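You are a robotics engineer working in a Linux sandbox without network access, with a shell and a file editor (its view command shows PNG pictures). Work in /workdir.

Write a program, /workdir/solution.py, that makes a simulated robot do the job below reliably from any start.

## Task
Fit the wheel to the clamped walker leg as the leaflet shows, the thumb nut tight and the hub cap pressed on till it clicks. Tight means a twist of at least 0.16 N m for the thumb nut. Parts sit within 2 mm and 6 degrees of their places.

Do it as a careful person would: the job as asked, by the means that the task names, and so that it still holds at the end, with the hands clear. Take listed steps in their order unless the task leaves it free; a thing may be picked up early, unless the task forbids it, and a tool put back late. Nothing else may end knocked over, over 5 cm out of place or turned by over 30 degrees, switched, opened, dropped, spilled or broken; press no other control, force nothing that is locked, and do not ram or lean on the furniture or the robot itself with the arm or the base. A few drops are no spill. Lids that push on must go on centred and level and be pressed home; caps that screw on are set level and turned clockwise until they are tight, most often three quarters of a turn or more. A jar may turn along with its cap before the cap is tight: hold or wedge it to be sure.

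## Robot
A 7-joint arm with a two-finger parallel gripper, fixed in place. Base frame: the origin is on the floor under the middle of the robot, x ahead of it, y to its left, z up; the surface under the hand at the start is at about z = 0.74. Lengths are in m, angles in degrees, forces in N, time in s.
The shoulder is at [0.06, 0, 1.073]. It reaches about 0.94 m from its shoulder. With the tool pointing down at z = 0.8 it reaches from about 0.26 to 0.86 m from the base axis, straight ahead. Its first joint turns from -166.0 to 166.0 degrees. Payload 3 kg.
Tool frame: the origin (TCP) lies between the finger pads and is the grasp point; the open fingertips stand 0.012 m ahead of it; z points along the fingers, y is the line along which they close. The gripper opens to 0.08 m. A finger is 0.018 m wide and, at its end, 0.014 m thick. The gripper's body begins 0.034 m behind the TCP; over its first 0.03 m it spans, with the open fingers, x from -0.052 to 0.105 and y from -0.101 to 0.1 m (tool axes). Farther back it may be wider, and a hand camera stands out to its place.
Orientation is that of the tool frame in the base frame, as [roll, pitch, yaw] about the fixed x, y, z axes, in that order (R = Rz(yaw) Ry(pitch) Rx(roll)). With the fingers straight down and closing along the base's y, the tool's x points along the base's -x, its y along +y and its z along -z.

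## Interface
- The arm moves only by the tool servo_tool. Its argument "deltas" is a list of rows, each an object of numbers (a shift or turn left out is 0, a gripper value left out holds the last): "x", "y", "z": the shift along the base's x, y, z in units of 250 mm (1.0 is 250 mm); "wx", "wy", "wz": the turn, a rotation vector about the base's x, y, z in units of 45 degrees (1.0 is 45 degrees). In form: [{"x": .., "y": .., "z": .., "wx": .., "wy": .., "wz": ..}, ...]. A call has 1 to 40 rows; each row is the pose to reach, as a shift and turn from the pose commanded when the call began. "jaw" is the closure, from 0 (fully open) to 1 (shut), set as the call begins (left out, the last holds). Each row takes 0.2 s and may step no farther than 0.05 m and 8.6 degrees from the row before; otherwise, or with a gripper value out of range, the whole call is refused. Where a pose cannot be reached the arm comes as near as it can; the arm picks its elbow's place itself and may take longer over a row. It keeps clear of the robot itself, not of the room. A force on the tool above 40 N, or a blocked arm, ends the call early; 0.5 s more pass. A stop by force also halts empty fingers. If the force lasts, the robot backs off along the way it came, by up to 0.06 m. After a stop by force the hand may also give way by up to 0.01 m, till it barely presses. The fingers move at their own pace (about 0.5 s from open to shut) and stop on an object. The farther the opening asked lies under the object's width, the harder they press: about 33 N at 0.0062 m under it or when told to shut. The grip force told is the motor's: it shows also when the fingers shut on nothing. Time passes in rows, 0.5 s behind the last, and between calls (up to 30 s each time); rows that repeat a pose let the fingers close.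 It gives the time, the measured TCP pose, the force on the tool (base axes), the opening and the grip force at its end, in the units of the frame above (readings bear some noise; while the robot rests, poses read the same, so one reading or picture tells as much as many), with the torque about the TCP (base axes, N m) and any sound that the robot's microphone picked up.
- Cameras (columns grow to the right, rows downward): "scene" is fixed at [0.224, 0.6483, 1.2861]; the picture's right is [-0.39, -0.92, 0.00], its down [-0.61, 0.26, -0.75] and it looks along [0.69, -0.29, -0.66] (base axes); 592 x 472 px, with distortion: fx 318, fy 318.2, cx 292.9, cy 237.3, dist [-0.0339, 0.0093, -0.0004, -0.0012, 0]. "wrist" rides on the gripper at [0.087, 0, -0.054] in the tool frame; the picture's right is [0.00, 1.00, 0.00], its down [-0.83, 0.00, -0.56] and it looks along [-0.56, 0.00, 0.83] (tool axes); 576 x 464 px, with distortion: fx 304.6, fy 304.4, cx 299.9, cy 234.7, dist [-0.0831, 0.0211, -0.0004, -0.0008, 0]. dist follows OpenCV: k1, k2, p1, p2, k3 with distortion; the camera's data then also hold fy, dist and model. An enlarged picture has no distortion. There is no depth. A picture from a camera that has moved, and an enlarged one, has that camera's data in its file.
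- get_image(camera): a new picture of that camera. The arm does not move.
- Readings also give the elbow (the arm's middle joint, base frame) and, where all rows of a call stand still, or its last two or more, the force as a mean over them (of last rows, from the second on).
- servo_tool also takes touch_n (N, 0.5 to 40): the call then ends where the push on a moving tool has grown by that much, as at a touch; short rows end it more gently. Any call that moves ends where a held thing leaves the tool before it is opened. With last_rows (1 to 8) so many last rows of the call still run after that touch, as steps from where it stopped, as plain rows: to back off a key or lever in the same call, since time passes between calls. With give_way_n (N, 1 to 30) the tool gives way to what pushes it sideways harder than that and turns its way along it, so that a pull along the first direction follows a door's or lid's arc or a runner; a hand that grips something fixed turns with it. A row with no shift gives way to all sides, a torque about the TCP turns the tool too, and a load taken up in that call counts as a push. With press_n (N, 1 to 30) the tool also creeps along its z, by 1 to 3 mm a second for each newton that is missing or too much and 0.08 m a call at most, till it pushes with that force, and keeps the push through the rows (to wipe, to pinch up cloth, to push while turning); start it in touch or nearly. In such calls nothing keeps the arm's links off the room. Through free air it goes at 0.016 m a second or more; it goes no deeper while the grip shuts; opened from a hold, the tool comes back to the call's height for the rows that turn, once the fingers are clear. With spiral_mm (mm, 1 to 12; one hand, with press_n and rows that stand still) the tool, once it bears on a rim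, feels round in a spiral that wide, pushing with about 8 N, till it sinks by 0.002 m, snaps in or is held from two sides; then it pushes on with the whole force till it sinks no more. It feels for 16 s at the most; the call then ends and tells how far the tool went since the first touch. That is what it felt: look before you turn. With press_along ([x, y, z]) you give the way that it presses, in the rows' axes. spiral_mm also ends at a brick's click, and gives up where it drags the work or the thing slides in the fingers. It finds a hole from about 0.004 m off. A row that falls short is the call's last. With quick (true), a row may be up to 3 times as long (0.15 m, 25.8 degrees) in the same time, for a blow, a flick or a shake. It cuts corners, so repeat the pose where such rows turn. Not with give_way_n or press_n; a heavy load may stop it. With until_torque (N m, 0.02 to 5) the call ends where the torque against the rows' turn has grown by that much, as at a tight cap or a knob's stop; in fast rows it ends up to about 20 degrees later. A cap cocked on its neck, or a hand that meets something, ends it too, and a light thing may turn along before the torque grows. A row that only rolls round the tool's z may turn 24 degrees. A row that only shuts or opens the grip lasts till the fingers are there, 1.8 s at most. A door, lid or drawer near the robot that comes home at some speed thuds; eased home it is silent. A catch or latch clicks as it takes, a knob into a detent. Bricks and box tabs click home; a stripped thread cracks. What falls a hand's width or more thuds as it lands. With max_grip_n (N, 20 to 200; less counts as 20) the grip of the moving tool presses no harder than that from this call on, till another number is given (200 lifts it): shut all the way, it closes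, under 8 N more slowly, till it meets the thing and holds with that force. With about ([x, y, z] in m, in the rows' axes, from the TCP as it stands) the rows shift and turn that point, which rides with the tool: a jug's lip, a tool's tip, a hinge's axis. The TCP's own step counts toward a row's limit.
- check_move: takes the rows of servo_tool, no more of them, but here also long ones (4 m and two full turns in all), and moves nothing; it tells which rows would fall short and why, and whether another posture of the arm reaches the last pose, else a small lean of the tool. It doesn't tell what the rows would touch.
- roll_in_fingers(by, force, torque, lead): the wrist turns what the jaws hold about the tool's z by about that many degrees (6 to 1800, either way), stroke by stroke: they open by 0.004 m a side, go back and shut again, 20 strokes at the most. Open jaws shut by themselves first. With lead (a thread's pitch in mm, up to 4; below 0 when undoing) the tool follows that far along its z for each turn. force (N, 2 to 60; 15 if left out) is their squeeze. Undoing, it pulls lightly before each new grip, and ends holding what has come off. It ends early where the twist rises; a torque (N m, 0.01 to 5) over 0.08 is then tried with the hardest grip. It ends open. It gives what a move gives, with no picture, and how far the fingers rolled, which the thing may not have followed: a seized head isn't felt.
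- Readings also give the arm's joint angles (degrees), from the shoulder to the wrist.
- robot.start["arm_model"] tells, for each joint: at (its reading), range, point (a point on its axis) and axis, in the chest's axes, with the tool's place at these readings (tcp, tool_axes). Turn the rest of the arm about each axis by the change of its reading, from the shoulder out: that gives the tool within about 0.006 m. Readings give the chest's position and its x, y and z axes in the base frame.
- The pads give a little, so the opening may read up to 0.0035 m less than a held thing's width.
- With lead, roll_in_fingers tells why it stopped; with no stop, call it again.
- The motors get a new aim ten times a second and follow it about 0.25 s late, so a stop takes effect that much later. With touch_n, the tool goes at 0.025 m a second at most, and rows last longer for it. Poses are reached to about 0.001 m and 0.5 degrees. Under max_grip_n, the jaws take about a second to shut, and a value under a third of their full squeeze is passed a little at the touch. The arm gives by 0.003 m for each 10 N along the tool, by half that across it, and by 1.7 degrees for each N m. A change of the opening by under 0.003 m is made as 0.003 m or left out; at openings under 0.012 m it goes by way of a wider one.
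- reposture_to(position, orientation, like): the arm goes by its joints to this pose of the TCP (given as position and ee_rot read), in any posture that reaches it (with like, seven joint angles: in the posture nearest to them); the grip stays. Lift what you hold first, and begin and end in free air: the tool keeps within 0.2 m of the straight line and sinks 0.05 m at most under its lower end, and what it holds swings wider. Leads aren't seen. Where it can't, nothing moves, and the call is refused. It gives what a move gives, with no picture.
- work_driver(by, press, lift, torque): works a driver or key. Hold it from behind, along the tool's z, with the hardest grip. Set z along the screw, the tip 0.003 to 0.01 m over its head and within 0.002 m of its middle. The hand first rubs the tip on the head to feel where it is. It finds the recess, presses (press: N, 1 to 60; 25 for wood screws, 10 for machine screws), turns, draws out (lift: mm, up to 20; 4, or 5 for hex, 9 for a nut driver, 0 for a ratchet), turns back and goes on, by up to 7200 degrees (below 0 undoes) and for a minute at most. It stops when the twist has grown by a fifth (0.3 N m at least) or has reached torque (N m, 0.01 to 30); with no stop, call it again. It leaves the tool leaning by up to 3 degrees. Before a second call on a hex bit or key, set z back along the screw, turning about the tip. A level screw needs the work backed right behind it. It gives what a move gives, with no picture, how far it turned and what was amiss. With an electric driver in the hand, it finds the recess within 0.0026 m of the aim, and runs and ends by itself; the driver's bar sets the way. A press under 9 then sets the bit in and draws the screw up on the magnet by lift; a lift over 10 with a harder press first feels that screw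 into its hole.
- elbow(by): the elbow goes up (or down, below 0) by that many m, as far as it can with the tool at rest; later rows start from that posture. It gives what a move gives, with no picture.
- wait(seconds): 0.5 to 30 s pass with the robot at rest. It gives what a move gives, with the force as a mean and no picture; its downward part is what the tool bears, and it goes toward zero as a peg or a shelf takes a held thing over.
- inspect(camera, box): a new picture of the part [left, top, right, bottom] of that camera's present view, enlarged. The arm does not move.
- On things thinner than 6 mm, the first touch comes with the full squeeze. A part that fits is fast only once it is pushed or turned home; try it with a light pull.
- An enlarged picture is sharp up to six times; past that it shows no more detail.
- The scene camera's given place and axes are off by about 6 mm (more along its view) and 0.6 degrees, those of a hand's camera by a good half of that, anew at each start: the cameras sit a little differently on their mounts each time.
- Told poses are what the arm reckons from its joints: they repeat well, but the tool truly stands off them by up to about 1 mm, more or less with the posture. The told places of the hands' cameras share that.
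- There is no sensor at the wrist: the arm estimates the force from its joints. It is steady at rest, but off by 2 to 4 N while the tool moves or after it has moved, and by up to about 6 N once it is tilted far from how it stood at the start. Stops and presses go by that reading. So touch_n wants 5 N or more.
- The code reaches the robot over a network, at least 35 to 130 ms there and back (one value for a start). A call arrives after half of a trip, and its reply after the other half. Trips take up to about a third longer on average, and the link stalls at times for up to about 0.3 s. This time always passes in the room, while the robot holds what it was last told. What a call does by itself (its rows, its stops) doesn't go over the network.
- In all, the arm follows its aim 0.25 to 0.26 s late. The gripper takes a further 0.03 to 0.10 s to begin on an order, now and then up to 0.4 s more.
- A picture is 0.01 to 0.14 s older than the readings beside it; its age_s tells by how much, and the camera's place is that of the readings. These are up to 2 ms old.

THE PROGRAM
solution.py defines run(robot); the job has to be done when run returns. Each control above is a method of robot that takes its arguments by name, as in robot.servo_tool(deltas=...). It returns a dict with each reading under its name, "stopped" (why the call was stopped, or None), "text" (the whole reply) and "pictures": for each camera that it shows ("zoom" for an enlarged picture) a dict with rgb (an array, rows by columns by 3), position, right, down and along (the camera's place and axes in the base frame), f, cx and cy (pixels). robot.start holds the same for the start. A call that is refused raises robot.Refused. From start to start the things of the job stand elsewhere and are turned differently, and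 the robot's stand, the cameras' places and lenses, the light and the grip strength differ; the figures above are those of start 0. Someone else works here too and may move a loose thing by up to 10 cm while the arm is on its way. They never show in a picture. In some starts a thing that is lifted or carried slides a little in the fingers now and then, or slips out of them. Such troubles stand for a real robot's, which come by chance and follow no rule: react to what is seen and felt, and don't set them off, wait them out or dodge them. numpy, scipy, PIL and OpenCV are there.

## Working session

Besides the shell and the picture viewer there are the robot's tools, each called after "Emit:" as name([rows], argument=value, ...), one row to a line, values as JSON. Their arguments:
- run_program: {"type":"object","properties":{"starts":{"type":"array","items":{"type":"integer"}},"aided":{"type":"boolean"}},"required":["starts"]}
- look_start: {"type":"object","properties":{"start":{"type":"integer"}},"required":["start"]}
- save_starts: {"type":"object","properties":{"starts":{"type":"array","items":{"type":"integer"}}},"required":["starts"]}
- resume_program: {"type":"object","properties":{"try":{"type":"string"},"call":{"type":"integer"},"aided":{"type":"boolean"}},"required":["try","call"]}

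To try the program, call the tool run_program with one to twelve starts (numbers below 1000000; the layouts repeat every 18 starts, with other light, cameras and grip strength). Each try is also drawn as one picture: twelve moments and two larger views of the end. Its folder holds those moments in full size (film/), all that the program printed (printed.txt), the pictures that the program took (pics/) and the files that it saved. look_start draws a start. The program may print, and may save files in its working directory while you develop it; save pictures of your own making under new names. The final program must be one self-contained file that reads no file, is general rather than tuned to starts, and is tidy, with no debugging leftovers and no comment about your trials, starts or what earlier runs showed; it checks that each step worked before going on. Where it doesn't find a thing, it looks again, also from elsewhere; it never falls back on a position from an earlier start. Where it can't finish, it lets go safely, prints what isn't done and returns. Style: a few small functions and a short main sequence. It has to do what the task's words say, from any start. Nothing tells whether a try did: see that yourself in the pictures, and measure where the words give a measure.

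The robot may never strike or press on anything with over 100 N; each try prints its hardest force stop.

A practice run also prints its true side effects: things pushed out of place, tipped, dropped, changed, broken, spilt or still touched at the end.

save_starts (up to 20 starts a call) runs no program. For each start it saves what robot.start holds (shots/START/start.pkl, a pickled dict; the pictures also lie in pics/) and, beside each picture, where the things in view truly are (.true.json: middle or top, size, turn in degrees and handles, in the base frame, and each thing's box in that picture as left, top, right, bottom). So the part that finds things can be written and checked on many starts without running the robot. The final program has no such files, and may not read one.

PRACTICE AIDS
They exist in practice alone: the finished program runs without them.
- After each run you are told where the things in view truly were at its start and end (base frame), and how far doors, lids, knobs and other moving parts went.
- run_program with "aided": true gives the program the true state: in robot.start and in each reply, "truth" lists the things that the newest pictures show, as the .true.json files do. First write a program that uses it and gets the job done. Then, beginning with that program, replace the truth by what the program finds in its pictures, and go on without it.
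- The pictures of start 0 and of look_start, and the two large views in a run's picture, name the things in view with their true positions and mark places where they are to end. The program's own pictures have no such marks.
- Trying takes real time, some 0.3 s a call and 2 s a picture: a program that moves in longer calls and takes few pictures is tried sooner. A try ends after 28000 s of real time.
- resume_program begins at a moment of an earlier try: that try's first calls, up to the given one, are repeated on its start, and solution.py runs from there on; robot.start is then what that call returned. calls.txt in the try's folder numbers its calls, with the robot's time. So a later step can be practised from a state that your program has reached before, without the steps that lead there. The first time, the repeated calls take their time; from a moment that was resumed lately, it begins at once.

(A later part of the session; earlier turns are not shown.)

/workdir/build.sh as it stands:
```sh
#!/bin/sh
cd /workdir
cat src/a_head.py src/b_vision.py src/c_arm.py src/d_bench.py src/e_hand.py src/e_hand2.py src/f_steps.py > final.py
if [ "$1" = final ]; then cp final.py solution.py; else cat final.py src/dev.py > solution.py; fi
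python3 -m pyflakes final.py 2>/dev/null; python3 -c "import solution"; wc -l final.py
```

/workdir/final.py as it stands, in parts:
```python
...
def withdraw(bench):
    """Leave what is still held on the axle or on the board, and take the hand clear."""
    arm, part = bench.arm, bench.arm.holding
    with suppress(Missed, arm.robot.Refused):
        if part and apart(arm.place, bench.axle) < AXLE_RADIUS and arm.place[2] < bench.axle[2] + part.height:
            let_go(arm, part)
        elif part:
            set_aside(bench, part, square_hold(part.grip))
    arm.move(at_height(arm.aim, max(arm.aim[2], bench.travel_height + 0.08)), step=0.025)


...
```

View /workdir/runs/052_start6009/film.png

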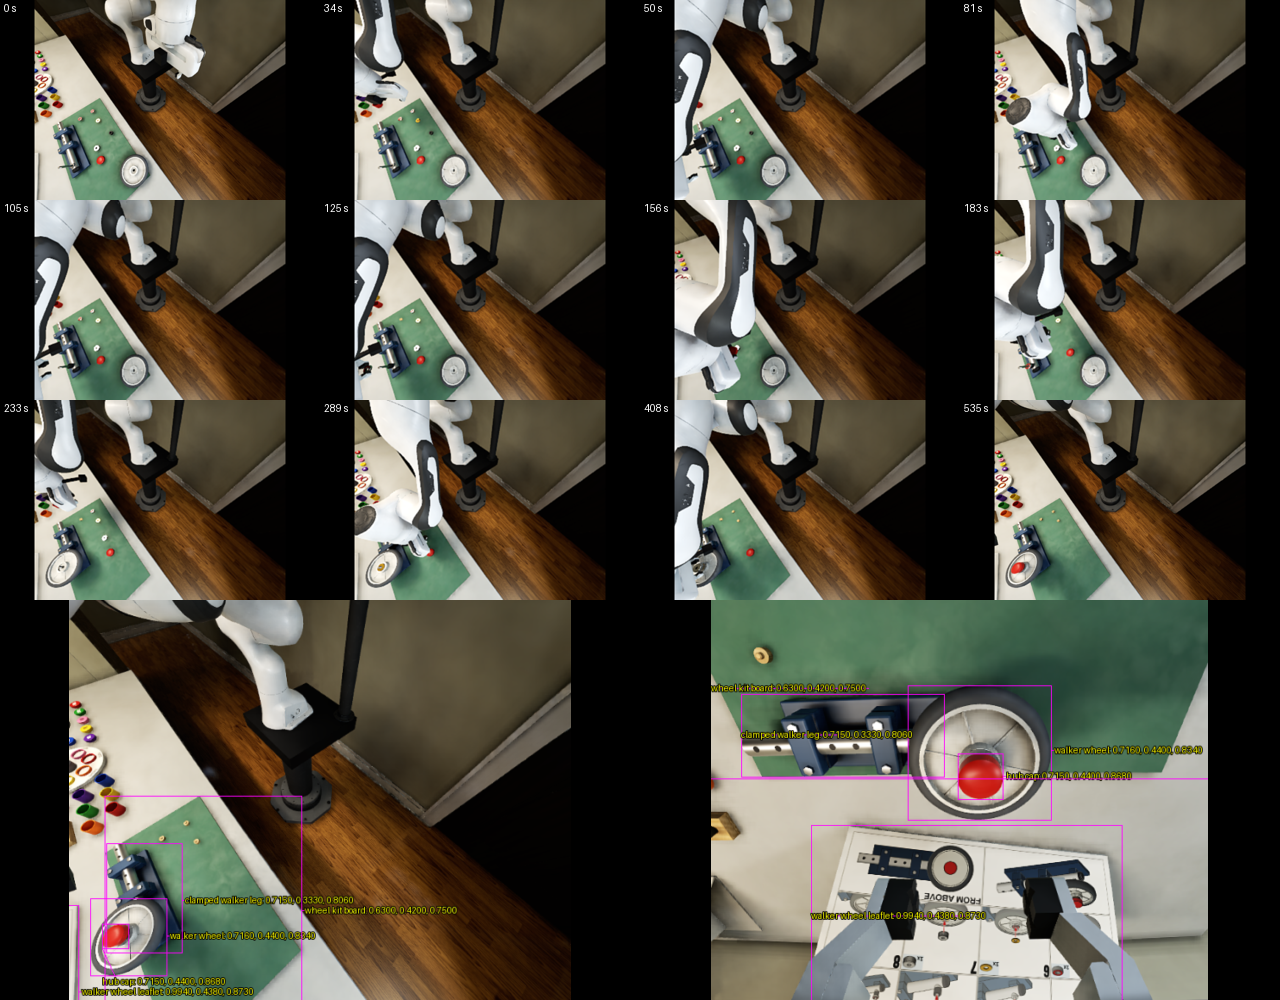

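```bash
cd /workdir && grep -h "turn_nut_home\|height_on_axle" runs/052_*/trace.txt | sed 's/^\[[ 0-9.]*\] //' | awk '{ if ($1=="turn_nut_home") print "twist", $NF; else { n=""; for(i=2;i<=NF && $i!="->";i++) n=n"_"$i; print n, $(i+1)} }' | sort | awk '{a[$1]=a[$1]" "$2} END{for(k in a) print k, a[k]}'; grep -c "heard: snap" runs/052_*/trace.txt; grep -h "heard" runs/052_*/trace.txt | cut -c10-60 | sed 's/\[.*//' | sort | uniq -c
```

```text
twist  0.1990 0.2267 0.2762 0.3081 0.3171 0.3281 0.3500 0.3667 0.3843 0.3890 0.4062 0.4314 0.4433
_wheel  -0.0000 -0.0000 -0.0000 -0.0001 -0.0003 -0.0003 -0.0004 -0.0007 -0.0009 -0.0010 0.0000 0.0005
_SEEN_bearing_height_on_axle:lower_bearing_pic_24  
_SEEN_bearing_height_on_axle:lower_bearing_pic_25  
_thumb_nut  -0.0003 -0.0005 -0.0006 -0.0009 0.0000 0.0000 0.0002 0.0003 0.0003 0.0003 0.0004 0.0007
_SEEN_hub_cap_height_on_axle:hub_cap_pic_41  
_spacer_sleeve  -0.0001 -0.0001 -0.0001 -0.0001 -0.0003 -0.0003 -0.0005 -0.0005 -0.0009 0.0001 0.0003 0.0004
_hub_cap  -0.0000 -0.0001 -0.0003 0.0004 0.0004 0.0005 0.0006 0.0006 0.0006 0.0007 0.0008 0.0009 None
_SEEN_hub_cap_height_on_axle:hub_cap_pic_42  
_upper_bearing  0.0001 0.0003 0.0004 0.0004 0.0004 0.0005 0.0005 0.0007 0.0007 0.0007 0.0007 0.0007 0.0039 0.0043 0.0047 0.0048 0.0050
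_washer  -0.0000 -0.0001 -0.0002 -0.0002 -0.0004 -0.0036 0.0000 0.0000 0.0000 0.0002 0.0002 0.0003 0.0008
_lower_bearing  -0.0001 -0.0003 0.0001 0.0001 0.0002 0.0003 0.0004 0.0004 0.0005 0.0005 0.0006 0.0009 None
runs/052_start6000/trace.txt:1
runs/052_start6001/trace.txt:1
runs/052_start6002/trace.txt:1
runs/052_start6003/trace.txt:1
runs/052_start6004/trace.txt:1
runs/052_start6005/trace.txt:1
runs/052_start6006/trace.txt:1
runs/052_start6007/trace.txt:1
runs/052_start6008/trace.txt:1
runs/052_start6009/trace.txt:1
runs/052_start6010/trace.txt:1
runs/052_start6011/trace.txt:1
     12    ! heard: snap 
      1    ! heard: thud | stopped in row 6: the held thing
```

```bash
cd /workdir && f=$(grep -l "washer -> -0.0036" runs/052_*/trace.txt); echo $f; grep -B8 -A12 "washer -> -0.0036" $f | cut -c1-200; f=$(grep -l -- "-> 0.1990" runs/052_*/trace.txt); echo $f;  grep -A12 -B8 -- "-> 0.1990" $f | cut -c1-330; f=$(grep -l -- "-> 0.2267" runs/052_*/trace.txt); echo $f;  grep -A2 -B5 -- "-> 0.2267" $f | cut -c1-330
```

```text
runs/052_start6011/trace.txt
[ 226.4]    seen S([0.5655 0.491  0.8524] tilt 0.2 q0.91) pic 33
[ 226.4] height_on_axle  upper bearing -> 0.0004 axle [0.5653 0.4909 0.8636]
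[ 226.4] plan_grasp  washer [0.4042 0.344  0.7576] -> G([0.4042 0.344  0.7656] yaw -0 lean 0) 
[ 232.0] look_closely  washer [0.4042 0.344  0.7576] -> S([0.4056 0.3459 0.7585] tilt 1.0 q0.73) 
[ 243.3]    seen S([0.5648 0.4917 0.9066] tilt 2.4 q0.84) pic 35
[ 243.3] measure_hold  washer H([ 0.7 -0.   8.4] ax [ 0.1 -0.2] lean 0) -> H([0.7 0.  7.4] ax [ 0.1 -0.2] lean 0) 
[ 248.6] thread_on  0.8644 -> None [0.566  0.4912 0.8637] [ 0.5  0.2 -0.4]
[ 252.9]    seen S([0.5617 0.4908 0.8556] tilt 1.6 q0.62) pic 36
[ 252.9] height_on_axle  washer -> -0.0036 axle [0.5655 0.4909 0.8636]
[ 258.9]    ! stopped in row 5: touch [0.5656 0.4909 0.8676] [ 0.7 -0.1  0.7] 0.013
[ 264.1]    ! stopped in row 5: touch [0.5654 0.4909 0.8673] [ 1.1 -0.2  0.3] 0.013
[ 264.9] push_home  washer -0.0036 -> True 
[ 266.9]    seen S([0.5613 0.4909 0.8563] tilt 0.9 q0.64) pic 37
[ 269.5]    seen S([0.5652 0.4912 0.8551] tilt 3.0 q0.65) pic 38
[ 269.5] height_on_axle  washer -> 0.0008 axle [0.5655 0.4909 0.8636]
[ 269.5] plan_grasp  thumb nut [0.3826 0.4658 0.7616] -> G([0.3826 0.4658 0.7636] yaw -0 lean 0) 
[ 275.4] look_closely  thumb nut [0.3826 0.4658 0.7616] -> S([0.3832 0.467  0.7617] tilt 0.1 q0.81) 
[ 286.8]    seen S([0.5658 0.491  0.9122] tilt 0.2 q0.54) pic 40
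[ 286.8] measure_hold  thumb nut H([0.2 0.  1.8] ax [-0.2  0. ] lean 0) -> H([0.2 0.  1.9] ax [-0.2  0. ] lean 0) 
[ 291.2]    ! stopped in row 6: touch [0.5658 0.4905 0.878 ] [ 0.7 -0.9 -0.9] 0.0256
[ 341.2]    ! strokes: 5 [0.5663 0.4907 0.8753] [ 1.  -0.7 -1. ] 0.0398
runs/052_start6005/trace.txt
[ 260.3]    seen S([0.6655 0.4398 0.9115] tilt 0.5 q0.62) pic 37
[ 260.3] measure_hold  thumb nut H([ 0.8 -0.   2. ] ax [0.1 0.2] lean 0) -> H([0.8 0.  2.2] ax [0.1 0.2] lean 0) 
[ 266.0]    ! stopped in row 6: touch [0.6656 0.4402 0.8792] [-0.4  0.7  1.1] 0.026
[ 315.5]    ! strokes: 5 [0.6659 0.4399 0.8779] [-1.5  0.2  0.6] 0.041
[ 364.4]    ! strokes: 5 [0.6655 0.4399 0.8761] [0.2 0.1 0.1] 0.0408
[ 420.5]    ! strokes: 6 | stopped: the twist at the wrist rose to the torque asked for [0.665  0.4394 0.8739] [-0.5  0.1  0.7] 0.0408
[ 428.9] twists_while_turning  21 -> [0.15, 0.15, 0.14, 0.06, 0.09, 0.06, 0.08] grip 0.0
[ 453.6] twists_while_turning  69 -> [0.11, 0.09, 0.07, 0.05, 0.24, 0.26, 0.2, 0.36, 0.31, 0.22, 0.27, 0.23, 0.18, 0.2, 0.09, 0.04, 0.24, 0.33, 0.28, 0.23, 0.3, 0.36, 0.25] grip 23.8
[ 454.8] turn_nut_home  [0.6652 0.4401 0.8739] -> 0.1990 
[ 469.2]    ! strokes: 2 | stopped: the twist at the wrist rose to the torque asked for [0.6649 0.4401 0.8737] [ 0.8  1.1 -0.2] 0.0408
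[ 479.2] twists_while_turning  21 -> [0.05, 0.09, 0.14, 0.19, 0.22, 0.15, 0.19] grip 0.2
[ 503.8] twists_while_turning  69 -> [0.4, 0.48, 0.39, 0.34, 0.21, 0.17, 0.22, 0.39, 0.33, 0.33, 0.39, 0.29, 0.24, 0.16, 0.09, 0.12, 0.24, 0.46, 0.39, 0.32, 0.38, 0.29, 0.22] grip 24.1
[ 505.0] turn_nut_home  [0.6652 0.4401 0.8737] -> 0.2762 
[ 508.0]    seen S([0.6657 0.4401 0.8689] tilt 0.8 q0.53) pic 38
[ 508.0] height_on_axle  thumb nut -> 0.0007 axle [0.6652 0.4401 0.8641]
[ 508.0] plan_grasp  hub cap [0.5741 0.3203 0.7603] -> G([0.5741 0.3203 0.765 ] yaw -0 lean 0) 
[ 513.2] look_closely  hub cap [0.5741 0.3203 0.7603] -> S([0.5753 0.32   0.7601] tilt 0.1 q0.89) 
[ 523.9]    seen S([0.6656 0.44   0.9089] tilt 0.6 q0.61) pic 40
[ 523.9] measure_hold  hub cap H([0.2 0.  5.1] ax [-0.3  0. ] lean 0) -> H([ 0.2 -0.   4.6] ax [-0.3  0. ] lean 0) 
[ 533.5]    ! heard: snap [0.6655 0.4401 0.8761] [-2.7 -3.1 13.4] 0.0342
[ 538.3]    seen S([0.6657 0.4403 0.871 ] tilt 0.4 q0.92) pic 41
runs/052_start6004/trace.txt
[ 298.1]    ! strokes: 6 [0.5147 0.4406 0.8759] [-0.3  0.5 -0.1] 0.0408
[ 348.4]    ! strokes: 6 [0.515  0.4402 0.8739] [-0.8  0.4  0.8] 0.0408
[ 405.9]    ! strokes: 7 | stopped: the twist at the wrist rose to the torque asked for [0.5151 0.4404 0.8716] [0.2 0.7 0.7] 0.0408
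[ 413.9] twists_while_turning  21 -> [0.03, 0.06, 0.13, 0.03, -0.01, 0.04, 0.07] grip 0.1
[ 438.5] twists_while_turning  69 -> [0.24, 0.27, 0.21, 0.35, 0.27, 0.19, 0.19, 0.04, 0.07, 0.08, -0.11, 0.01, 0.18, 0.25, 0.14, 0.22, 0.13, 0.05, 0.1, 0.16, 0.05, -0.12, 0.24] grip 23.5
[ 439.7] turn_nut_home  [0.5151 0.4402 0.8716] -> 0.2267 
[ 442.7]    seen S([0.5153 0.4402 0.8687] tilt 0.6 q0.52) pic 37
[ 442.7] height_on_axle  thumb nut -> 0.0003 axle [0.5151 0.4402 0.8641]
```

```bash
cd /workdir && sed -i 's/with suppress(Missed, arm.robot.Refused):/with suppress(Stuck, Missed, arm.robot.Refused):/' src/f_steps.py && ./build.sh final && awk 'length>110' final.py; grep -n "print(" solution.py; grep -n -i "start[0-9 ]\|trial\|debug\|todo\|earlier\|open(" solution.py; python3 -m pyflakes solution.py; cmp final.py solution.py && cp solution.py src_v5/solution_built.py
```

```text
1244 final.py
1209:            print(f"Another attempt is needed: {trouble}.")
1240:        print("The wheel is fitted, the thumb nut is tight and the hub cap has clicked on.")
1243:        print(f"Stopped: {trouble}. Not fitted: {', '.join(undone)}.")
1084:    start = arm.aim
1090:        arm.settle(at_height(start + arm.aim_axes[:, :2] @ nudge * MM, arm.aim[2]))
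1117:        start = arm.aim
python3.13: No module named pyflakes
```

Emit:
run_program(starts=[7012,7013,7014,7015,7016,7017,7018,7019,7020,7021,7022,7023])

```text
start 7012: the program ran to its end; ended at 486 s after 235 calls; force stops 0; side effects: none; picture: runs/053_start7012/film.png
truly, at the start (base frame, m): spacer sleeve middle [0.391, 0.424, 0.756], turned 100.0 degrees; wheel bearing middle [0.355, 0.22, 0.759], turned -90.0 degrees; walker wheel middle [0.42, 0.622, 0.766], turned -109.0 degrees; wheel bearing middle [0.43, 0.22, 0.759], turned -90.0 degrees; brass washer middle [0.355, 0.295, 0.758], turned -90.0 degrees; thumb nut middle [0.402, 0.475, 0.755], turned 85.0 degrees; hub cap middle [0.425, 0.32, 0.757], turned -90.0 degrees; wheel kit board middle [0.43, 0.42, 0.75], turned -90.0 degrees
truly, at the end (base frame, m): walker wheel middle [0.516, 0.44, 0.834], turned -109.0 degrees; hub cap middle [0.515, 0.44, 0.868], turned -90.0 degrees; clamped walker leg middle [0.515, 0.333, 0.806], turned -90.0 degrees; wheel kit board middle [0.43, 0.42, 0.75], turned -90.0 degrees; walker wheel leaflet middle [0.75, 0.497, 0.873], turned -92.0 degrees
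The wheel is fitted, the thumb nut is tight and the hub cap has clicked on.

start 7013: the program ran to its end; ended at 560 s after 287 calls; force stops 0; side effects: none; picture: runs/053_start7013/film.png
truly, at the start (base frame, m): spacer sleeve middle [0.58, 0.423, 0.756], turned 142.0 degrees; wheel bearing middle [0.505, 0.22, 0.759], turned -90.0 degrees; walker wheel middle [0.483, 0.528, 0.766], turned 178.0 degrees; wheel bearing middle [0.58, 0.22, 0.759], turned -90.0 degrees; brass washer middle [0.505, 0.295, 0.758], turned -90.0 degrees; thumb nut middle [0.505, 0.427, 0.755], turned 54.0 degrees; hub cap middle [0.575, 0.32, 0.757], turned -90.0 degrees; wheel kit board middle [0.58, 0.42, 0.75], turned -90.0 degrees; clamped walker leg middle [0.665, 0.332, 0.806], turned -90.0 degrees
truly, at the end (base frame, m): walker wheel middle [0.665, 0.44, 0.834], turned 178.0 degrees; hub cap middle [0.665, 0.44, 0.868], turned -90.0 degrees; clamped walker leg middle [0.665, 0.333, 0.806], turned -90.0 degrees; wheel kit board middle [0.58, 0.42, 0.75], turned -90.0 degrees; walker wheel leaflet middle [0.947, 0.436, 0.873], turned -109.0 degrees
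Another attempt is needed: the thumb nut is not in the fingers.
The wheel is fitted, the thumb nut is tight and the hub cap has clicked on.

start 7014: the program ran to its end; ended at 529 s after 275 calls; force stops 0; side effects: none; picture: runs/053_start7014/film.png
truly, at the start (base frame, m): spacer sleeve middle [0.53, 0.58, 0.756], turned -91.0 degrees; wheel bearing middle [0.455, 0.32, 0.759], turned -90.0 degrees; walker wheel middle [0.457, 0.693, 0.766], turned 6.0 degrees; wheel bearing middle [0.53, 0.32, 0.759], turned -90.0 degrees; brass washer middle [0.455, 0.395, 0.758], turned -90.0 degrees; thumb nut middle [0.472, 0.456, 0.755], turned 77.0 degrees; hub cap middle [0.527, 0.499, 0.757], turned 73.0 degrees
truly, at the end (base frame, m): walker wheel middle [0.616, 0.54, 0.834], turned -24.0 degrees; hub cap middle [0.615, 0.54, 0.868], turned 73.0 degrees; clamped walker leg middle [0.615, 0.433, 0.806], turned -90.0 degrees; wheel kit board middle [0.53, 0.52, 0.75], turned -90.0 degrees; walker wheel leaflet middle [0.846, 0.632, 0.873], turned -82.0 degrees
The wheel is fitted, the thumb nut is tight and the hub cap has clicked on.

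start 7015: the program ran to its end; ended at 592 s after 303 calls; force stops 0; side effects: none; picture: runs/053_start7015/film.png
truly, at the start (base frame, m): spacer sleeve middle [0.731, 0.102, 0.756], turned -27.0 degrees; wheel bearing middle [0.477, -0.025, 0.759], turned -135.0 degrees; walker wheel middle [0.844, 0.196, 0.766], turned -112.0 degrees; wheel bearing middle [0.53, -0.078, 0.759], turned -135.0 degrees; brass washer middle [0.53, 0.028, 0.758], turned -135.0 degrees; thumb nut middle [0.674, 0.11, 0.755], turned 135.0 degrees; hub cap middle [0.642, 0.071, 0.757], turned 136.0 degrees; day cup middle [0.45, -0.272, 0.755], turned -135.0 degrees; clamped walker leg middle [0.67, -0.058, 0.806], turned -135.0 degrees; day cup middle [0.514, -0.306, 0.755], turned -135.0 degrees; day cup middle [0.398, -0.323, 0.755], turned -135.0 degrees; day cup middle [0.463, -0.357, 0.755], turned -135.0 degrees; wheel kit board middle [0.672, 0.064, 0.75], turned -135.0 degrees; timer battery middle [0.561, -0.373, 0.769], turned -135.0 degrees; day cup middle [0.346, -0.375, 0.755], turned -135.0 degrees; timer battery middle [0.528, -0.405, 0.769], turned -135.0 degrees
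truly, at the end (base frame, m): walker wheel middle [0.746, 0.017, 0.834], turned -122.0 degrees; hub cap middle [0.746, 0.018, 0.868], turned 178.0 degrees; clamped walker leg middle [0.67, -0.058, 0.806], turned -135.0 degrees; wheel kit board middle [0.672, 0.064, 0.75], turned -135.0 degrees; walker wheel leaflet middle [0.973, -0.147, 0.873], turned -152.0 degrees
The wheel is fitted, the thumb nut is tight and the hub cap has clicked on.

start 7016: the program ran to its end; ended at 496 s after 247 calls; force stops 0; side effects: none; picture: runs/053_start7016/film.png
truly, at the start (base frame, m): spacer sleeve middle [0.545, 0.538, 0.756], turned 95.0 degrees; wheel bearing middle [0.505, 0.27, 0.759], turned -90.0 degrees; walker wheel middle [0.504, 0.66, 0.766], turned 103.0 degrees; wheel bearing middle [0.58, 0.27, 0.759], turned -90.0 degrees; brass washer middle [0.505, 0.345, 0.758], turned -90.0 degrees; thumb nut middle [0.548, 0.434, 0.755], turned -171.0 degrees; hub cap middle [0.575, 0.37, 0.757], turned -90.0 degrees
truly, at the end (base frame, m): walker wheel middle [0.665, 0.49, 0.834], turned 83.0 degrees; hub cap middle [0.665, 0.49, 0.868], turned -90.0 degrees; clamped walker leg middle [0.665, 0.383, 0.806], turned -90.0 degrees; wheel kit board middle [0.58, 0.47, 0.75], turned -90.0 degrees; walker wheel leaflet middle [0.904, 0.547, 0.873], turned -73.0 degrees
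The wheel is fitted, the thumb nut is tight and the hub cap has clicked on.

start 7017: the program ran to its end; ended at 642 s after 311 calls; force stops 0; side effects: none; picture: runs/053_start7017/film.png
truly, at the start (base frame, m): spacer sleeve middle [0.53, 0.406, 0.756], turned 19.0 degrees; wheel bearing middle [0.555, 0.22, 0.759], turned -90.0 degrees; walker wheel middle [0.525, 0.626, 0.766], turned -163.0 degrees; wheel bearing middle [0.63, 0.22, 0.759], turned -90.0 degrees; brass washer middle [0.555, 0.295, 0.758], turned -90.0 degrees; thumb nut middle [0.621, 0.427, 0.755], turned -167.0 degrees; hub cap middle [0.629, 0.488, 0.757], turned 141.0 degrees
truly, at the end (base frame, m): walker wheel middle [0.715, 0.44, 0.834], turned -163.0 degrees; hub cap middle [0.715, 0.44, 0.867], turned 141.0 degrees; clamped walker leg middle [0.715, 0.333, 0.806], turned -90.0 degrees; wheel kit board middle [0.63, 0.42, 0.75], turned -90.0 degrees; walker wheel leaflet middle [0.994, 0.439, 0.873], turned -100.0 degrees
Another attempt is needed: the thumb nut is not in the fingers.
Another attempt is needed: the thumb nut is not in the fingers.
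The wheel is fitted, the thumb nut is tight and the hub cap has clicked on.

start 7018: the program ran to its end; ended at 492 s after 248 calls; force stops 0; side effects: none; picture: runs/053_start7018/film.png
truly, at the start (base frame, m): spacer sleeve middle [0.5, 0.415, 0.756], turned -23.0 degrees; wheel bearing middle [0.405, 0.17, 0.759], turned -90.0 degrees; walker wheel middle [0.488, 0.533, 0.766], turned -56.0 degrees; wheel bearing middle [0.48, 0.17, 0.759], turned -90.0 degrees; brass washer middle [0.405, 0.245, 0.758], turned -90.0 degrees; thumb nut middle [0.388, 0.321, 0.755], turned 29.0 degrees; hub cap middle [0.457, 0.329, 0.757], turned -144.0 degrees; clamped walker leg middle [0.565, 0.283, 0.806], turned -90.0 degrees; wheel kit board middle [0.48, 0.37, 0.75], turned -90.0 degrees; day cup middle [0.56, -0.024, 0.755], turned -90.0 degrees; day cup middle [0.63, -0.003, 0.755], turned -90.0 degrees
truly, at the end (base frame, m): walker wheel middle [0.564, 0.391, 0.834], turned -53.0 degrees; hub cap middle [0.564, 0.39, 0.868], turned -133.0 degrees; clamped walker leg middle [0.564, 0.283, 0.806], turned -90.0 degrees; wheel kit board middle [0.48, 0.37, 0.75], turned -90.0 degrees; walker wheel leaflet middle [0.816, 0.472, 0.873], turned -83.0 degrees
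The wheel is fitted, the thumb nut is tight and the hub cap has clicked on.

start 7019: the program ran to its end; ended at 557 s after 270 calls; force stops 0; side effects: none; picture: runs/053_start7019/film.png
truly, at the start (base frame, m): spacer sleeve middle [0.443, 0.497, 0.756], turned 7.0 degrees; wheel bearing middle [0.405, 0.27, 0.759], turned -90.0 degrees; walker wheel middle [0.386, 0.632, 0.766], turned -19.0 degrees; wheel bearing middle [0.48, 0.27, 0.759], turned -90.0 degrees; brass washer middle [0.405, 0.345, 0.758], turned -90.0 degrees; thumb nut middle [0.383, 0.466, 0.755], turned 164.0 degrees; hub cap middle [0.465, 0.444, 0.757], turned 89.0 degrees; day cup middle [0.56, 0.003, 0.755], turned -90.0 degrees; day cup middle [0.56, 0.076, 0.755], turned -90.0 degrees; day cup middle [0.56, -0.07, 0.755], turned -90.0 degrees; day cup middle [0.63, 0.025, 0.755], turned -90.0 degrees; day cup middle [0.63, -0.047, 0.755], turned -90.0 degrees; day cup middle [0.63, 0.097, 0.755], turned -90.0 degrees; timer battery middle [0.71, 0.037, 0.769], turned -90.0 degrees; timer battery middle [0.71, 0.083, 0.769], turned -90.0 degrees; day cup middle [0.703, -0.05, 0.755], turned -90.0 degrees
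truly, at the end (base frame, m): walker wheel middle [0.565, 0.49, 0.834], turned -19.0 degrees; hub cap middle [0.565, 0.49, 0.868], turned 88.0 degrees; clamped walker leg middle [0.565, 0.383, 0.806], turned -90.0 degrees; wheel kit board middle [0.48, 0.47, 0.75], turned -90.0 degrees; walker wheel leaflet middle [0.819, 0.359, 0.873], turned -95.0 degrees
Another attempt is needed: the spacer sleeve is not in the fingers.
The wheel is fitted, the thumb nut is tight and the hub cap has clicked on.

start 7020: the program ran to its end; ended at 560 s after 290 calls; force stops 0; side effects: none; picture: runs/053_start7020/film.png
truly, at the start (base frame, m): spacer sleeve middle [0.529, 0.388, 0.756], turned 49.0 degrees; wheel bearing middle [0.455, 0.22, 0.759], turned -90.0 degrees; walker wheel middle [0.522, 0.63, 0.766], turned -5.0 degrees; wheel bearing middle [0.53, 0.22, 0.759], turned -90.0 degrees; brass washer middle [0.455, 0.295, 0.758], turned -90.0 degrees; thumb nut middle [0.518, 0.502, 0.755], turned 47.0 degrees; hub cap middle [0.525, 0.32, 0.757], turned -90.0 degrees; wheel kit board middle [0.53, 0.42, 0.75], turned -90.0 degrees; clamped walker leg middle [0.615, 0.332, 0.806], turned -90.0 degrees
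truly, at the end (base frame, m): walker wheel middle [0.615, 0.44, 0.834], turned -5.0 degrees; hub cap middle [0.614, 0.44, 0.868], turned -90.0 degrees; clamped walker leg middle [0.615, 0.333, 0.806], turned -90.0 degrees; wheel kit board middle [0.53, 0.42, 0.75], turned -90.0 degrees; walker wheel leaflet middle [0.896, 0.491, 0.873], turned -77.0 degrees
Another attempt is needed: the spacer sleeve is not in the fingers.
The wheel is fitted, the thumb nut is tight and the hub cap has clicked on.

start 7021: the program ran to its end; ended at 307 s after 225 calls; force stops 0; side effects: none; picture: runs/053_start7021/film.png
truly, at the start (base frame, m): spacer sleeve middle [0.332, 0.473, 0.756], turned -135.0 degrees; wheel bearing middle [0.355, 0.27, 0.759], turned -90.0 degrees; walker wheel middle [0.394, 0.659, 0.766], turned 139.0 degrees; wheel bearing middle [0.43, 0.27, 0.759], turned -90.0 degrees; brass washer middle [0.355, 0.345, 0.758], turned -90.0 degrees; thumb nut middle [0.4, 0.452, 0.755], turned 137.0 degrees; hub cap middle [0.425, 0.37, 0.757], turned -90.0 degrees; clamped walker leg middle [0.515, 0.382, 0.806], turned -90.0 degrees; wheel kit board middle [0.43, 0.47, 0.75], turned -90.0 degrees; day cup middle [0.51, 0.076, 0.755], turned -90.0 degrees; day cup middle [0.58, 0.097, 0.755], turned -90.0 degrees; timer battery middle [0.66, 0.083, 0.769], turned -90.0 degrees; day cup middle [0.51, 0.003, 0.755], turned -90.0 degrees; day cup middle [0.58, 0.025, 0.755], turned -90.0 degrees; walker wheel leaflet middle [0.814, 0.375, 0.873], turned -80.0 degrees; timer battery middle [0.66, 0.037, 0.769], turned -90.0 degrees
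truly, at the end (base frame, m): spacer sleeve middle [0.515, 0.49, 0.808], turned -171.0 degrees; wheel bearing middle [0.355, 0.27, 0.759], turned -90.0 degrees; walker wheel middle [0.519, 0.49, 0.868], turned 133.0 degrees; wheel bearing middle [0.515, 0.49, 0.818], turned -77.0 degrees; brass washer middle [0.355, 0.345, 0.758], turned -90.0 degrees; thumb nut middle [0.4, 0.452, 0.755], turned 137.0 degrees; hub cap middle [0.425, 0.37, 0.757], turned -90.0 degrees; clamped walker leg middle [0.515, 0.383, 0.806], turned -90.0 degrees; day cup middle [0.51, 0.076, 0.755], turned -90.0 degrees; day cup middle [0.58, 0.097, 0.755], turned -90.0 degrees; day cup middle [0.51, 0.003, 0.755], turned -90.0 degrees; wheel kit board middle [0.43, 0.47, 0.75], turned -90.0 degrees; day cup middle [0.58, 0.025, 0.755], turned -90.0 degrees; timer battery middle [0.66, 0.083, 0.769], turned -90.0 degrees; day cup middle [0.51, -0.07, 0.755], turned -90.0 degrees; timer battery middle [0.66, 0.037, 0.769], turned -90.0 degrees
Stopped: the wheel is not to be found where the hand can take it. Not fitted: wheel, upper bearing, washer, thumb nut, hub cap.

start 7022: the program ran to its end; ended at 510 s after 253 calls; force stops 0; side effects: none; picture: runs/053_start7022/film.png
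truly, at the start (base frame, m): spacer sleeve middle [0.44, 0.47, 0.756], turned -131.0 degrees; wheel bearing middle [0.405, 0.22, 0.759], turned -90.0 degrees; walker wheel middle [0.411, 0.609, 0.766], turned -162.0 degrees; wheel bearing middle [0.48, 0.22, 0.759], turned -90.0 degrees; brass washer middle [0.405, 0.295, 0.758], turned -90.0 degrees; thumb nut middle [0.379, 0.369, 0.755], turned 142.0 degrees; hub cap middle [0.441, 0.392, 0.757], turned -162.0 degrees; wheel kit board middle [0.48, 0.42, 0.75], turned -90.0 degrees; clamped walker leg middle [0.565, 0.332, 0.806], turned -90.0 degrees
truly, at the end (base frame, m): walker wheel middle [0.565, 0.44, 0.834], turned -163.0 degrees; hub cap middle [0.565, 0.44, 0.868], turned -163.0 degrees; clamped walker leg middle [0.565, 0.332, 0.806], turned -90.0 degrees; wheel kit board middle [0.48, 0.42, 0.75], turned -90.0 degrees; walker wheel leaflet middle [0.835, 0.415, 0.873], turned -97.0 degrees
The wheel is fitted, the thumb nut is tight and the hub cap has clicked on.

start 7023: the program ran to its end; ended at 555 s after 274 calls; force stops 0; side effects: none; picture: runs/053_start7023/film.png
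truly, at the start (base frame, m): wheel bearing middle [0.355, 0.37, 0.759], turned -90.0 degrees; walker wheel middle [0.329, 0.746, 0.766], turned 160.0 degrees; wheel bearing middle [0.43, 0.37, 0.759], turned -90.0 degrees; thumb nut middle [0.385, 0.529, 0.755], turned -63.0 degrees; hub cap middle [0.427, 0.617, 0.757], turned 128.0 degrees; day cup middle [0.51, 0.103, 0.755], turned -90.0 degrees; day cup middle [0.51, 0.03, 0.755], turned -90.0 degrees; day cup middle [0.51, 0.176, 0.755], turned -90.0 degrees; day cup middle [0.58, 0.053, 0.755], turned -90.0 degrees; day cup middle [0.58, 0.125, 0.755], turned -90.0 degrees; day cup middle [0.58, 0.197, 0.755], turned -90.0 degrees; timer battery middle [0.66, 0.137, 0.769], turned -90.0 degrees; timer battery middle [0.66, 0.183, 0.769], turned -90.0 degrees; day cup middle [0.653, 0.05, 0.755], turned -90.0 degrees; battery block middle [0.66, 0.16, 0.749], turned -90.0 degrees; pill organizer base middle [0.597, -0.115, 0.762], turned -90.0 degrees
truly, at the end (base frame, m): walker wheel middle [0.516, 0.59, 0.834], turned 140.0 degrees; hub cap middle [0.515, 0.59, 0.867], turned 127.0 degrees; clamped walker leg middle [0.515, 0.483, 0.806], turned -90.0 degrees; wheel kit board middle [0.43, 0.57, 0.75], turned -90.0 degrees; walker wheel leaflet middle [0.796, 0.493, 0.873], turned -89.0 degrees
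The wheel is fitted, the thumb nut is tight and the hub cap has clicked on.
```

View /workdir/runs/053_start7021/film.png

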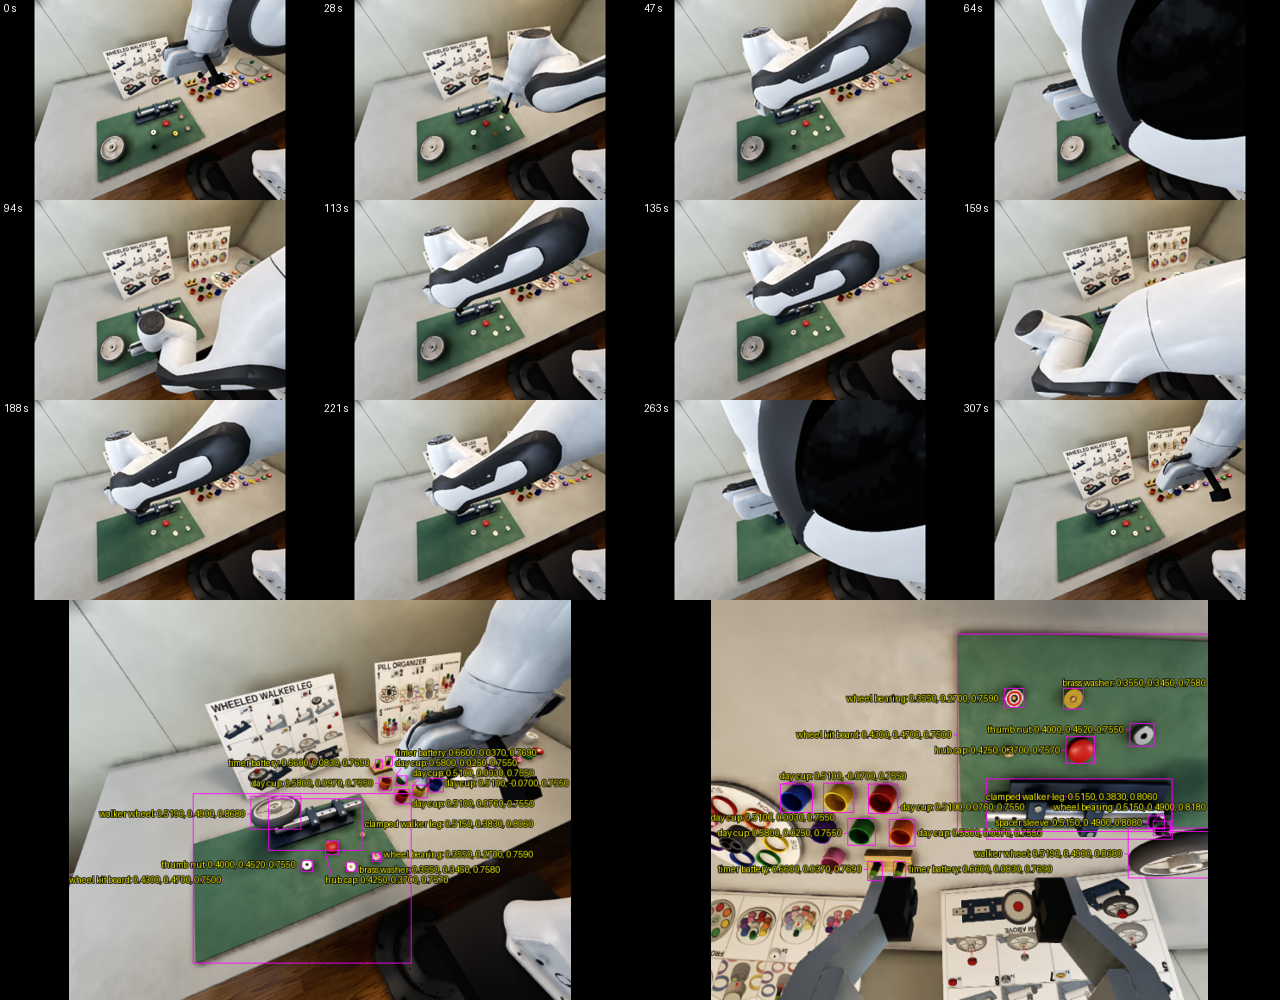

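```bash
cd /workdir && cat lab.py; ls runs/053_start7021/pics | grep png | tr '\n' ' '; awk 'NR>=75 && NR<=135' runs/053_start7021/calls.txt | cut -c1-260
```

```text
import sys,cv2,numpy as np,glob
run=sys.argv[1]; c=int(sys.argv[2]); ims=[]
for i in sys.argv[3:]:
    f=glob.glob(f'runs/{run}/pics/{int(i):03d}_*.png')[0]
    im=cv2.resize(cv2.imread(f),(480,387)); cv2.putText(im,i,(5,18),0,.6,(0,255,255),2); ims.append(im)
while len(ims)%c: ims.append(ims[0]*0)
cv2.imwrite('/tmp/m.png',np.vstack([np.hstack(ims[i:i+c]) for i in range(0,len(ims),c)]))
000_scene.png 000_wrist.png 002_wrist.png 005_zoom.png 006_zoom.png 007_zoom.png 008_zoom.png 009_zoom.png 010_zoom.png 013_zoom.png 016_zoom.png 021_zoom.png 027_zoom.png 032_zoom.png 035_zoom.png 037_zoom.png 050_zoom.png 051_zoom.png 052_zoom.png 053_zoom.png 054_zoom.png 055_zoom.png 061_zoom.png 073_zoom.png 085_zoom.png 091_zoom.png 099_zoom.png 112_zoom.png 118_zoom.png 128_zoom.png 194_zoom.png 196_zoom.png 199_zoom.png 200_zoom.png 201_zoom.png 202_zoom.png 203_zoom.png 204_zoom.png 207_zoom.png 208_zoom.png 209_zoom.png 210_zoom.png 211_zoom.png 212_zoom.png 215_zoom.png 216_zoom.png 217_zoom.png 218_zoom.png 219_zoom.png 220_zoom.png 222_zoom.png 223_zoom.png 224_zoom.png 225_zoom.png 226_zoom.png 227_zoom.png 229_zoom.png 230_zoom.png 231_zoom.png 232_zoom.png 233_zoom.png 234_zoom.png 237_zoom.png 238_zoom.png 239_zoom.png 240_zoom.png 241_zoom.png 242_zoom.png 244_zoom.png 245_zoom.png 246_zoom.png 247_zoom.png 248_zoom.png 249_zoom.png 251_zoom.png 252_zoom.png 253_zoom.png 254_zoom.png 255_zoom.png 256_zoom.png 75 119.8 s inspect
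76 121.6 s servo_tool
77 123.6 s servo_tool
78 125.6 s servo_tool
79 126.9 s servo_tool
80 128.7 s servo_tool
81 130.9 s servo_tool
82 130.9 s inspect
83 132.4 s servo_tool
84 133.6 s servo_tool
85 134.7 s servo_tool
86 135.9 s servo_tool
87 139.7 s servo_tool
88 141.8 s servo_tool
89 143.0 s servo_tool
90 144.2 s servo_tool
91 145.3 s servo_tool
92 146.3 s servo_tool
93 146.4 s inspect
94 148.0 s check_move
95 149.1 s servo_tool
96 151.1 s servo_tool
97 152.5 s servo_tool
98 152.5 s inspect
99 154.8 s servo_tool
100 155.9 s servo_tool
101 157.1 s servo_tool
102 159.1 s servo_tool
103 161.0 s servo_tool
104 162.4 s servo_tool
105 163.9 s servo_tool
106 165.9 s servo_tool
107 166.0 s inspect
108 169.1 s servo_tool
109 170.3 s servo_tool
110 171.6 s servo_tool
111 173.2 s servo_tool
112 174.0 s servo_tool
113 175.2 s servo_tool
114 176.3 s servo_tool
115 178.0 s servo_tool
116 178.7 s servo_tool
117 179.9 s servo_tool
118 181.5 s servo_tool
119 182.3 s servo_tool
120 183.5 s servo_tool
121 184.7 s servo_tool
122 185.8 s servo_tool
123 187.6 s servo_tool
124 188.3 s servo_tool
125 189.5 s servo_tool
126 191.2 s servo_tool
127 191.9 s servo_tool
128 193.1 s servo_tool
129 194.2 s servo_tool
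130 195.4 s servo_tool
131 197.1 s servo_tool
132 197.9 s servo_tool
133 199.1 s servo_tool
134 200.2 s servo_tool
135 201.8 s servo_tool
```

```bash
cd /workdir && python3 lab.py 053_start7021 3 99 112 118 128 194 196
```

```text
(no output)
```

View /tmp/m.png

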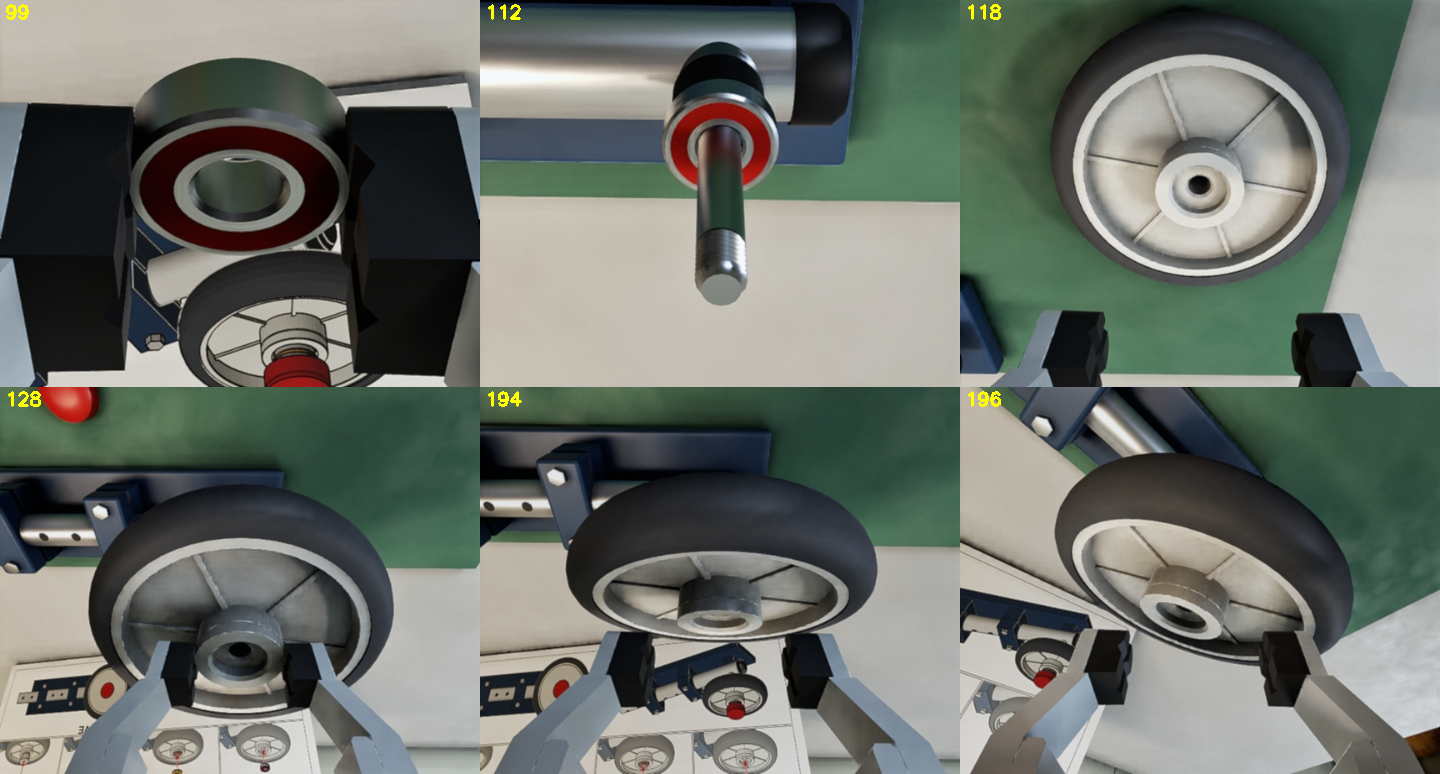

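```bash
cd /workdir && ./build.sh
```

```text
1244 final.py
```

Emit:
run_program(starts=[7021])

```text
start 7021: the program ran to its end; ended at 564 s after 298 calls; force stops 0; side effects: none; picture: runs/054_start7021/film.png
truly, at the start (base frame, m): spacer sleeve middle [0.332, 0.473, 0.756], turned -135.0 degrees; wheel bearing middle [0.355, 0.27, 0.759], turned -90.0 degrees; walker wheel middle [0.394, 0.659, 0.766], turned 139.0 degrees; wheel bearing middle [0.43, 0.27, 0.759], turned -90.0 degrees; brass washer middle [0.355, 0.345, 0.758], turned -90.0 degrees; thumb nut middle [0.4, 0.452, 0.755], turned 137.0 degrees; hub cap middle [0.425, 0.37, 0.757], turned -90.0 degrees; clamped walker leg middle [0.515, 0.382, 0.806], turned -90.0 degrees; wheel kit board middle [0.43, 0.47, 0.75], turned -90.0 degrees; day cup middle [0.51, 0.076, 0.755], turned -90.0 degrees; day cup middle [0.58, 0.097, 0.755], turned -90.0 degrees; timer battery middle [0.66, 0.083, 0.769], turned -90.0 degrees; day cup middle [0.51, 0.003, 0.755], turned -90.0 degrees; day cup middle [0.58, 0.025, 0.755], turned -90.0 degrees; walker wheel leaflet middle [0.814, 0.375, 0.873], turned -80.0 degrees; timer battery middle [0.66, 0.037, 0.769], turned -90.0 degrees
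truly, at the end (base frame, m): walker wheel middle [0.516, 0.49, 0.834], turned 140.0 degrees; hub cap middle [0.516, 0.49, 0.868], turned -75.0 degrees; clamped walker leg middle [0.516, 0.383, 0.806], turned -90.0 degrees; wheel kit board middle [0.431, 0.47, 0.75], turned -90.0 degrees; walker wheel leaflet middle [0.814, 0.375, 0.873], turned -80.0 degrees
[ 562.3] The wheel is fitted, the thumb nut is tight and the hub cap has clicked on.
[ 564.4] pictures 42 cpu 66.0 wall 441
```

```bash
cd /workdir && awk '/lower bearing|wheel|thread_on|stopped|push_home|find_axle|feel_axle/' runs/054_start7021/trace.txt | grep -v survey | cut -c1-210 | head -70; awk 'NR>=55 && NR<=75' runs/053_start7021/calls.txt | tr '\n' ';'; awk 'NR>=135 && NR<=175' runs/053_start7021/calls.txt | tr '\n' ';'; cat runs/053_start7021/pics/128_zoom.json
```

```text
[  62.3]    ! stopped in row 13: touch [0.5151 0.4908 0.8762] [0.6 1.4 1. ] 0.0
[  65.0]    ! stopped in row 5: touch [0.5151 0.4905 0.8762] [ 0.5 -0.9  0.5] 0.0
[  65.0] feel_axle  -> True [0.5152 0.4904 0.8638] [ 0.0841 -0.0016 -0.0531]
[  65.0] find_axle  -> None [0.5152 0.4904 0.8638]
[ 110.1] thread_on  0.8348 -> None [0.5147 0.4904 0.8348] [ 0.8 -0.8  2.4]
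[ 141.1] thread_on  0.8348 -> None [0.5147 0.4901 0.8351] [ 1.2 -1.8  1. ]
[ 145.5] height_on_axle  lower bearing -> 0.0005 axle [0.5153 0.4904 0.8638]
[ 145.5] plan_grasp  wheel [0.3941 0.6604 0.7828] -> G([0.3941 0.6604 0.7843] yaw -0 lean 0) 
[ 151.8] look_closely  wheel [0.3941 0.6604 0.7828] -> S([0.3934 0.6594 0.7834] tilt 0.1 q0.72) 
[ 163.2] measure_hold  wheel H([-0.1 -0.   1.6] ax [0.1 0.1] lean 0) -> H([5.  0.  1.2] ax [0.1 0.1] lean 0) 
[ 170.1]    ! stopped in row 7: touch [0.5216 0.4908 0.8974] [ 2.3 -0.5 -0.4] 0.0353
[ 174.9]    ! stopped in row 5: touch [0.5197 0.4908 0.8975] [ 0.4 -1.4 -0.2] 0.0353
[ 178.7]    ! stopped in row 7: touch [0.5209 0.4907 0.8969] [ 1.1 -0.7  0.2] 0.0353
[ 184.7]    ! stopped in row 6: touch [0.5215 0.4913 0.8964] [ 2.1 -1.4 -1. ] 0.0353
[ 188.5]    ! stopped in row 6: touch [0.5205 0.4896 0.8959] [ 0.1  0.8 -1.7] 0.0353
[ 194.1]    ! stopped in row 10: touch [0.5175 0.4904 0.884 ] [-4.6 -0.2  1.1] 0.0353
[ 198.6]    ! stopped in row 4: touch [0.5214 0.4904 0.8867] [-7.6 -1.7  0.7] 0.0353
[ 204.2]    ! stopped in row 4: touch [0.522  0.4908 0.889 ] [ 1.  -1.  -0.4] 0.0353
[ 210.3]    ! stopped in row 6: touch [0.5197 0.4896 0.8877] [-1.7  3.8  0.1] 0.0353
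[ 219.9]    ! stopped in row 4: touch [0.5161 0.4902 0.8579] [-0.7  0.  -2.6] 0.0353
[ 224.4]    ! stopped in row 4: touch [0.5221 0.4907 0.8574] [-8.2 -2.1 -1.7] 0.0353
[ 229.9]    ! stopped in row 4: touch [0.517  0.4905 0.8599] [-3.  -0.5  1.6] 0.0353
[ 233.6]    ! stopped in row 6: touch [0.5214 0.4907 0.857 ] [-7.4 -2.3  0.1] 0.0353
[ 233.6] thread_on  0.8524 -> None [0.5214 0.4907 0.857 ] [-7.4 -2.3  0.1]
[ 238.3] height_on_axle  wheel -> -0.0018 axle [0.5167 0.4904 0.8638]
[ 247.6]    ! stopped in row 6: touch [0.5169 0.4906 0.8633] [-2.  -0.2  1.7] 0.0133
[ 253.4] push_home  wheel -0.0018 -> True 
[ 255.3] height_on_axle  wheel -> -0.0011 axle [0.5169 0.4903 0.8638]
[ 282.8] thread_on  0.8646 -> None [0.5172 0.4902 0.8641] [-1.   0.4  2.7]
[ 309.8] thread_on  0.8646 -> None [0.5169 0.49   0.8645] [-0.6 -1.1  0.2]
[ 336.3]    ! stopped in row 6: touch [0.5171 0.4905 0.879 ] [-1.   0.3  0.3] 0.0256
[ 496.0]    ! strokes: 6 | stopped: the twist at the wrist rose to the torque asked for [0.5158 0.4903 0.8725] [ 1.2 -1.5  0.5] 0.0409
The wheel is fitted, the thumb nut is tight and the hub cap has clicked on.
55 91.7 s servo_tool;56 93.6 s servo_tool;57 95.0 s servo_tool;58 96.8 s servo_tool;59 98.7 s servo_tool;60 98.8 s inspect;61 100.8 s servo_tool;62 101.9 s servo_tool;63 103.1 s servo_tool;64 106.8 s servo_tool;65 109.2 s servo_tool;66 110.2 s servo_tool;67 111.4 s servo_tool;68 112.6 s servo_tool;69 113.5 s servo_tool;70 113.6 s inspect;71 115.3 s check_move;72 116.2 s servo_tool;73 118.4 s servo_tool;74 119.7 s servo_tool;75 119.8 s inspect;135 201.8 s servo_tool;136 202.6 s servo_tool;137 203.8 s servo_tool;138 204.9 s servo_tool;139 206.1 s servo_tool;140 207.8 s servo_tool;141 208.6 s servo_tool;142 209.8 s servo_tool;143 212.2 s servo_tool;144 212.9 s servo_tool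;145 214.1 s servo_tool;146 215.3 s servo_tool;147 217.0 s servo_tool;148 217.7 s servo_tool;149 218.9 s servo_tool;150 220.1 s servo_tool;151 221.2 s servo_tool;152 222.6 s servo_tool;153 223.3 s servo_tool;154 224.5 s servo_tool;155 225.7 s servo_tool;156 226.8 s servo_tool;157 228.3 s servo_tool;158 229.1 s servo_tool;159 230.2 s servo_tool;160 231.4 s servo_tool;161 232.6 s servo_tool;162 234.1 s servo_tool;163 235.3 s servo_tool;164 236.4 s servo_tool;165 237.4 s servo_tool;166 237.5 s inspect;167 242.2 s servo_tool;168 242.3 s inspect;169 247.7 s servo_tool;170 247.7 s inspect;171 247.8 s inspect;172 247.9 s inspect;173 247.9 s inspect;174 248.0 s inspect;175 248.1 s inspect;{"position": [0.4269, 0.4907, 0.9652], "right": [0.0058, 1.0, -0.0015], "down": [0.8239, -0.004, 0.5667], "along": [0.5666, -0.0045, -0.824], "f": 294.5, "cx": 282.5, "cy": 218.9, "age_s": 0.045}
```

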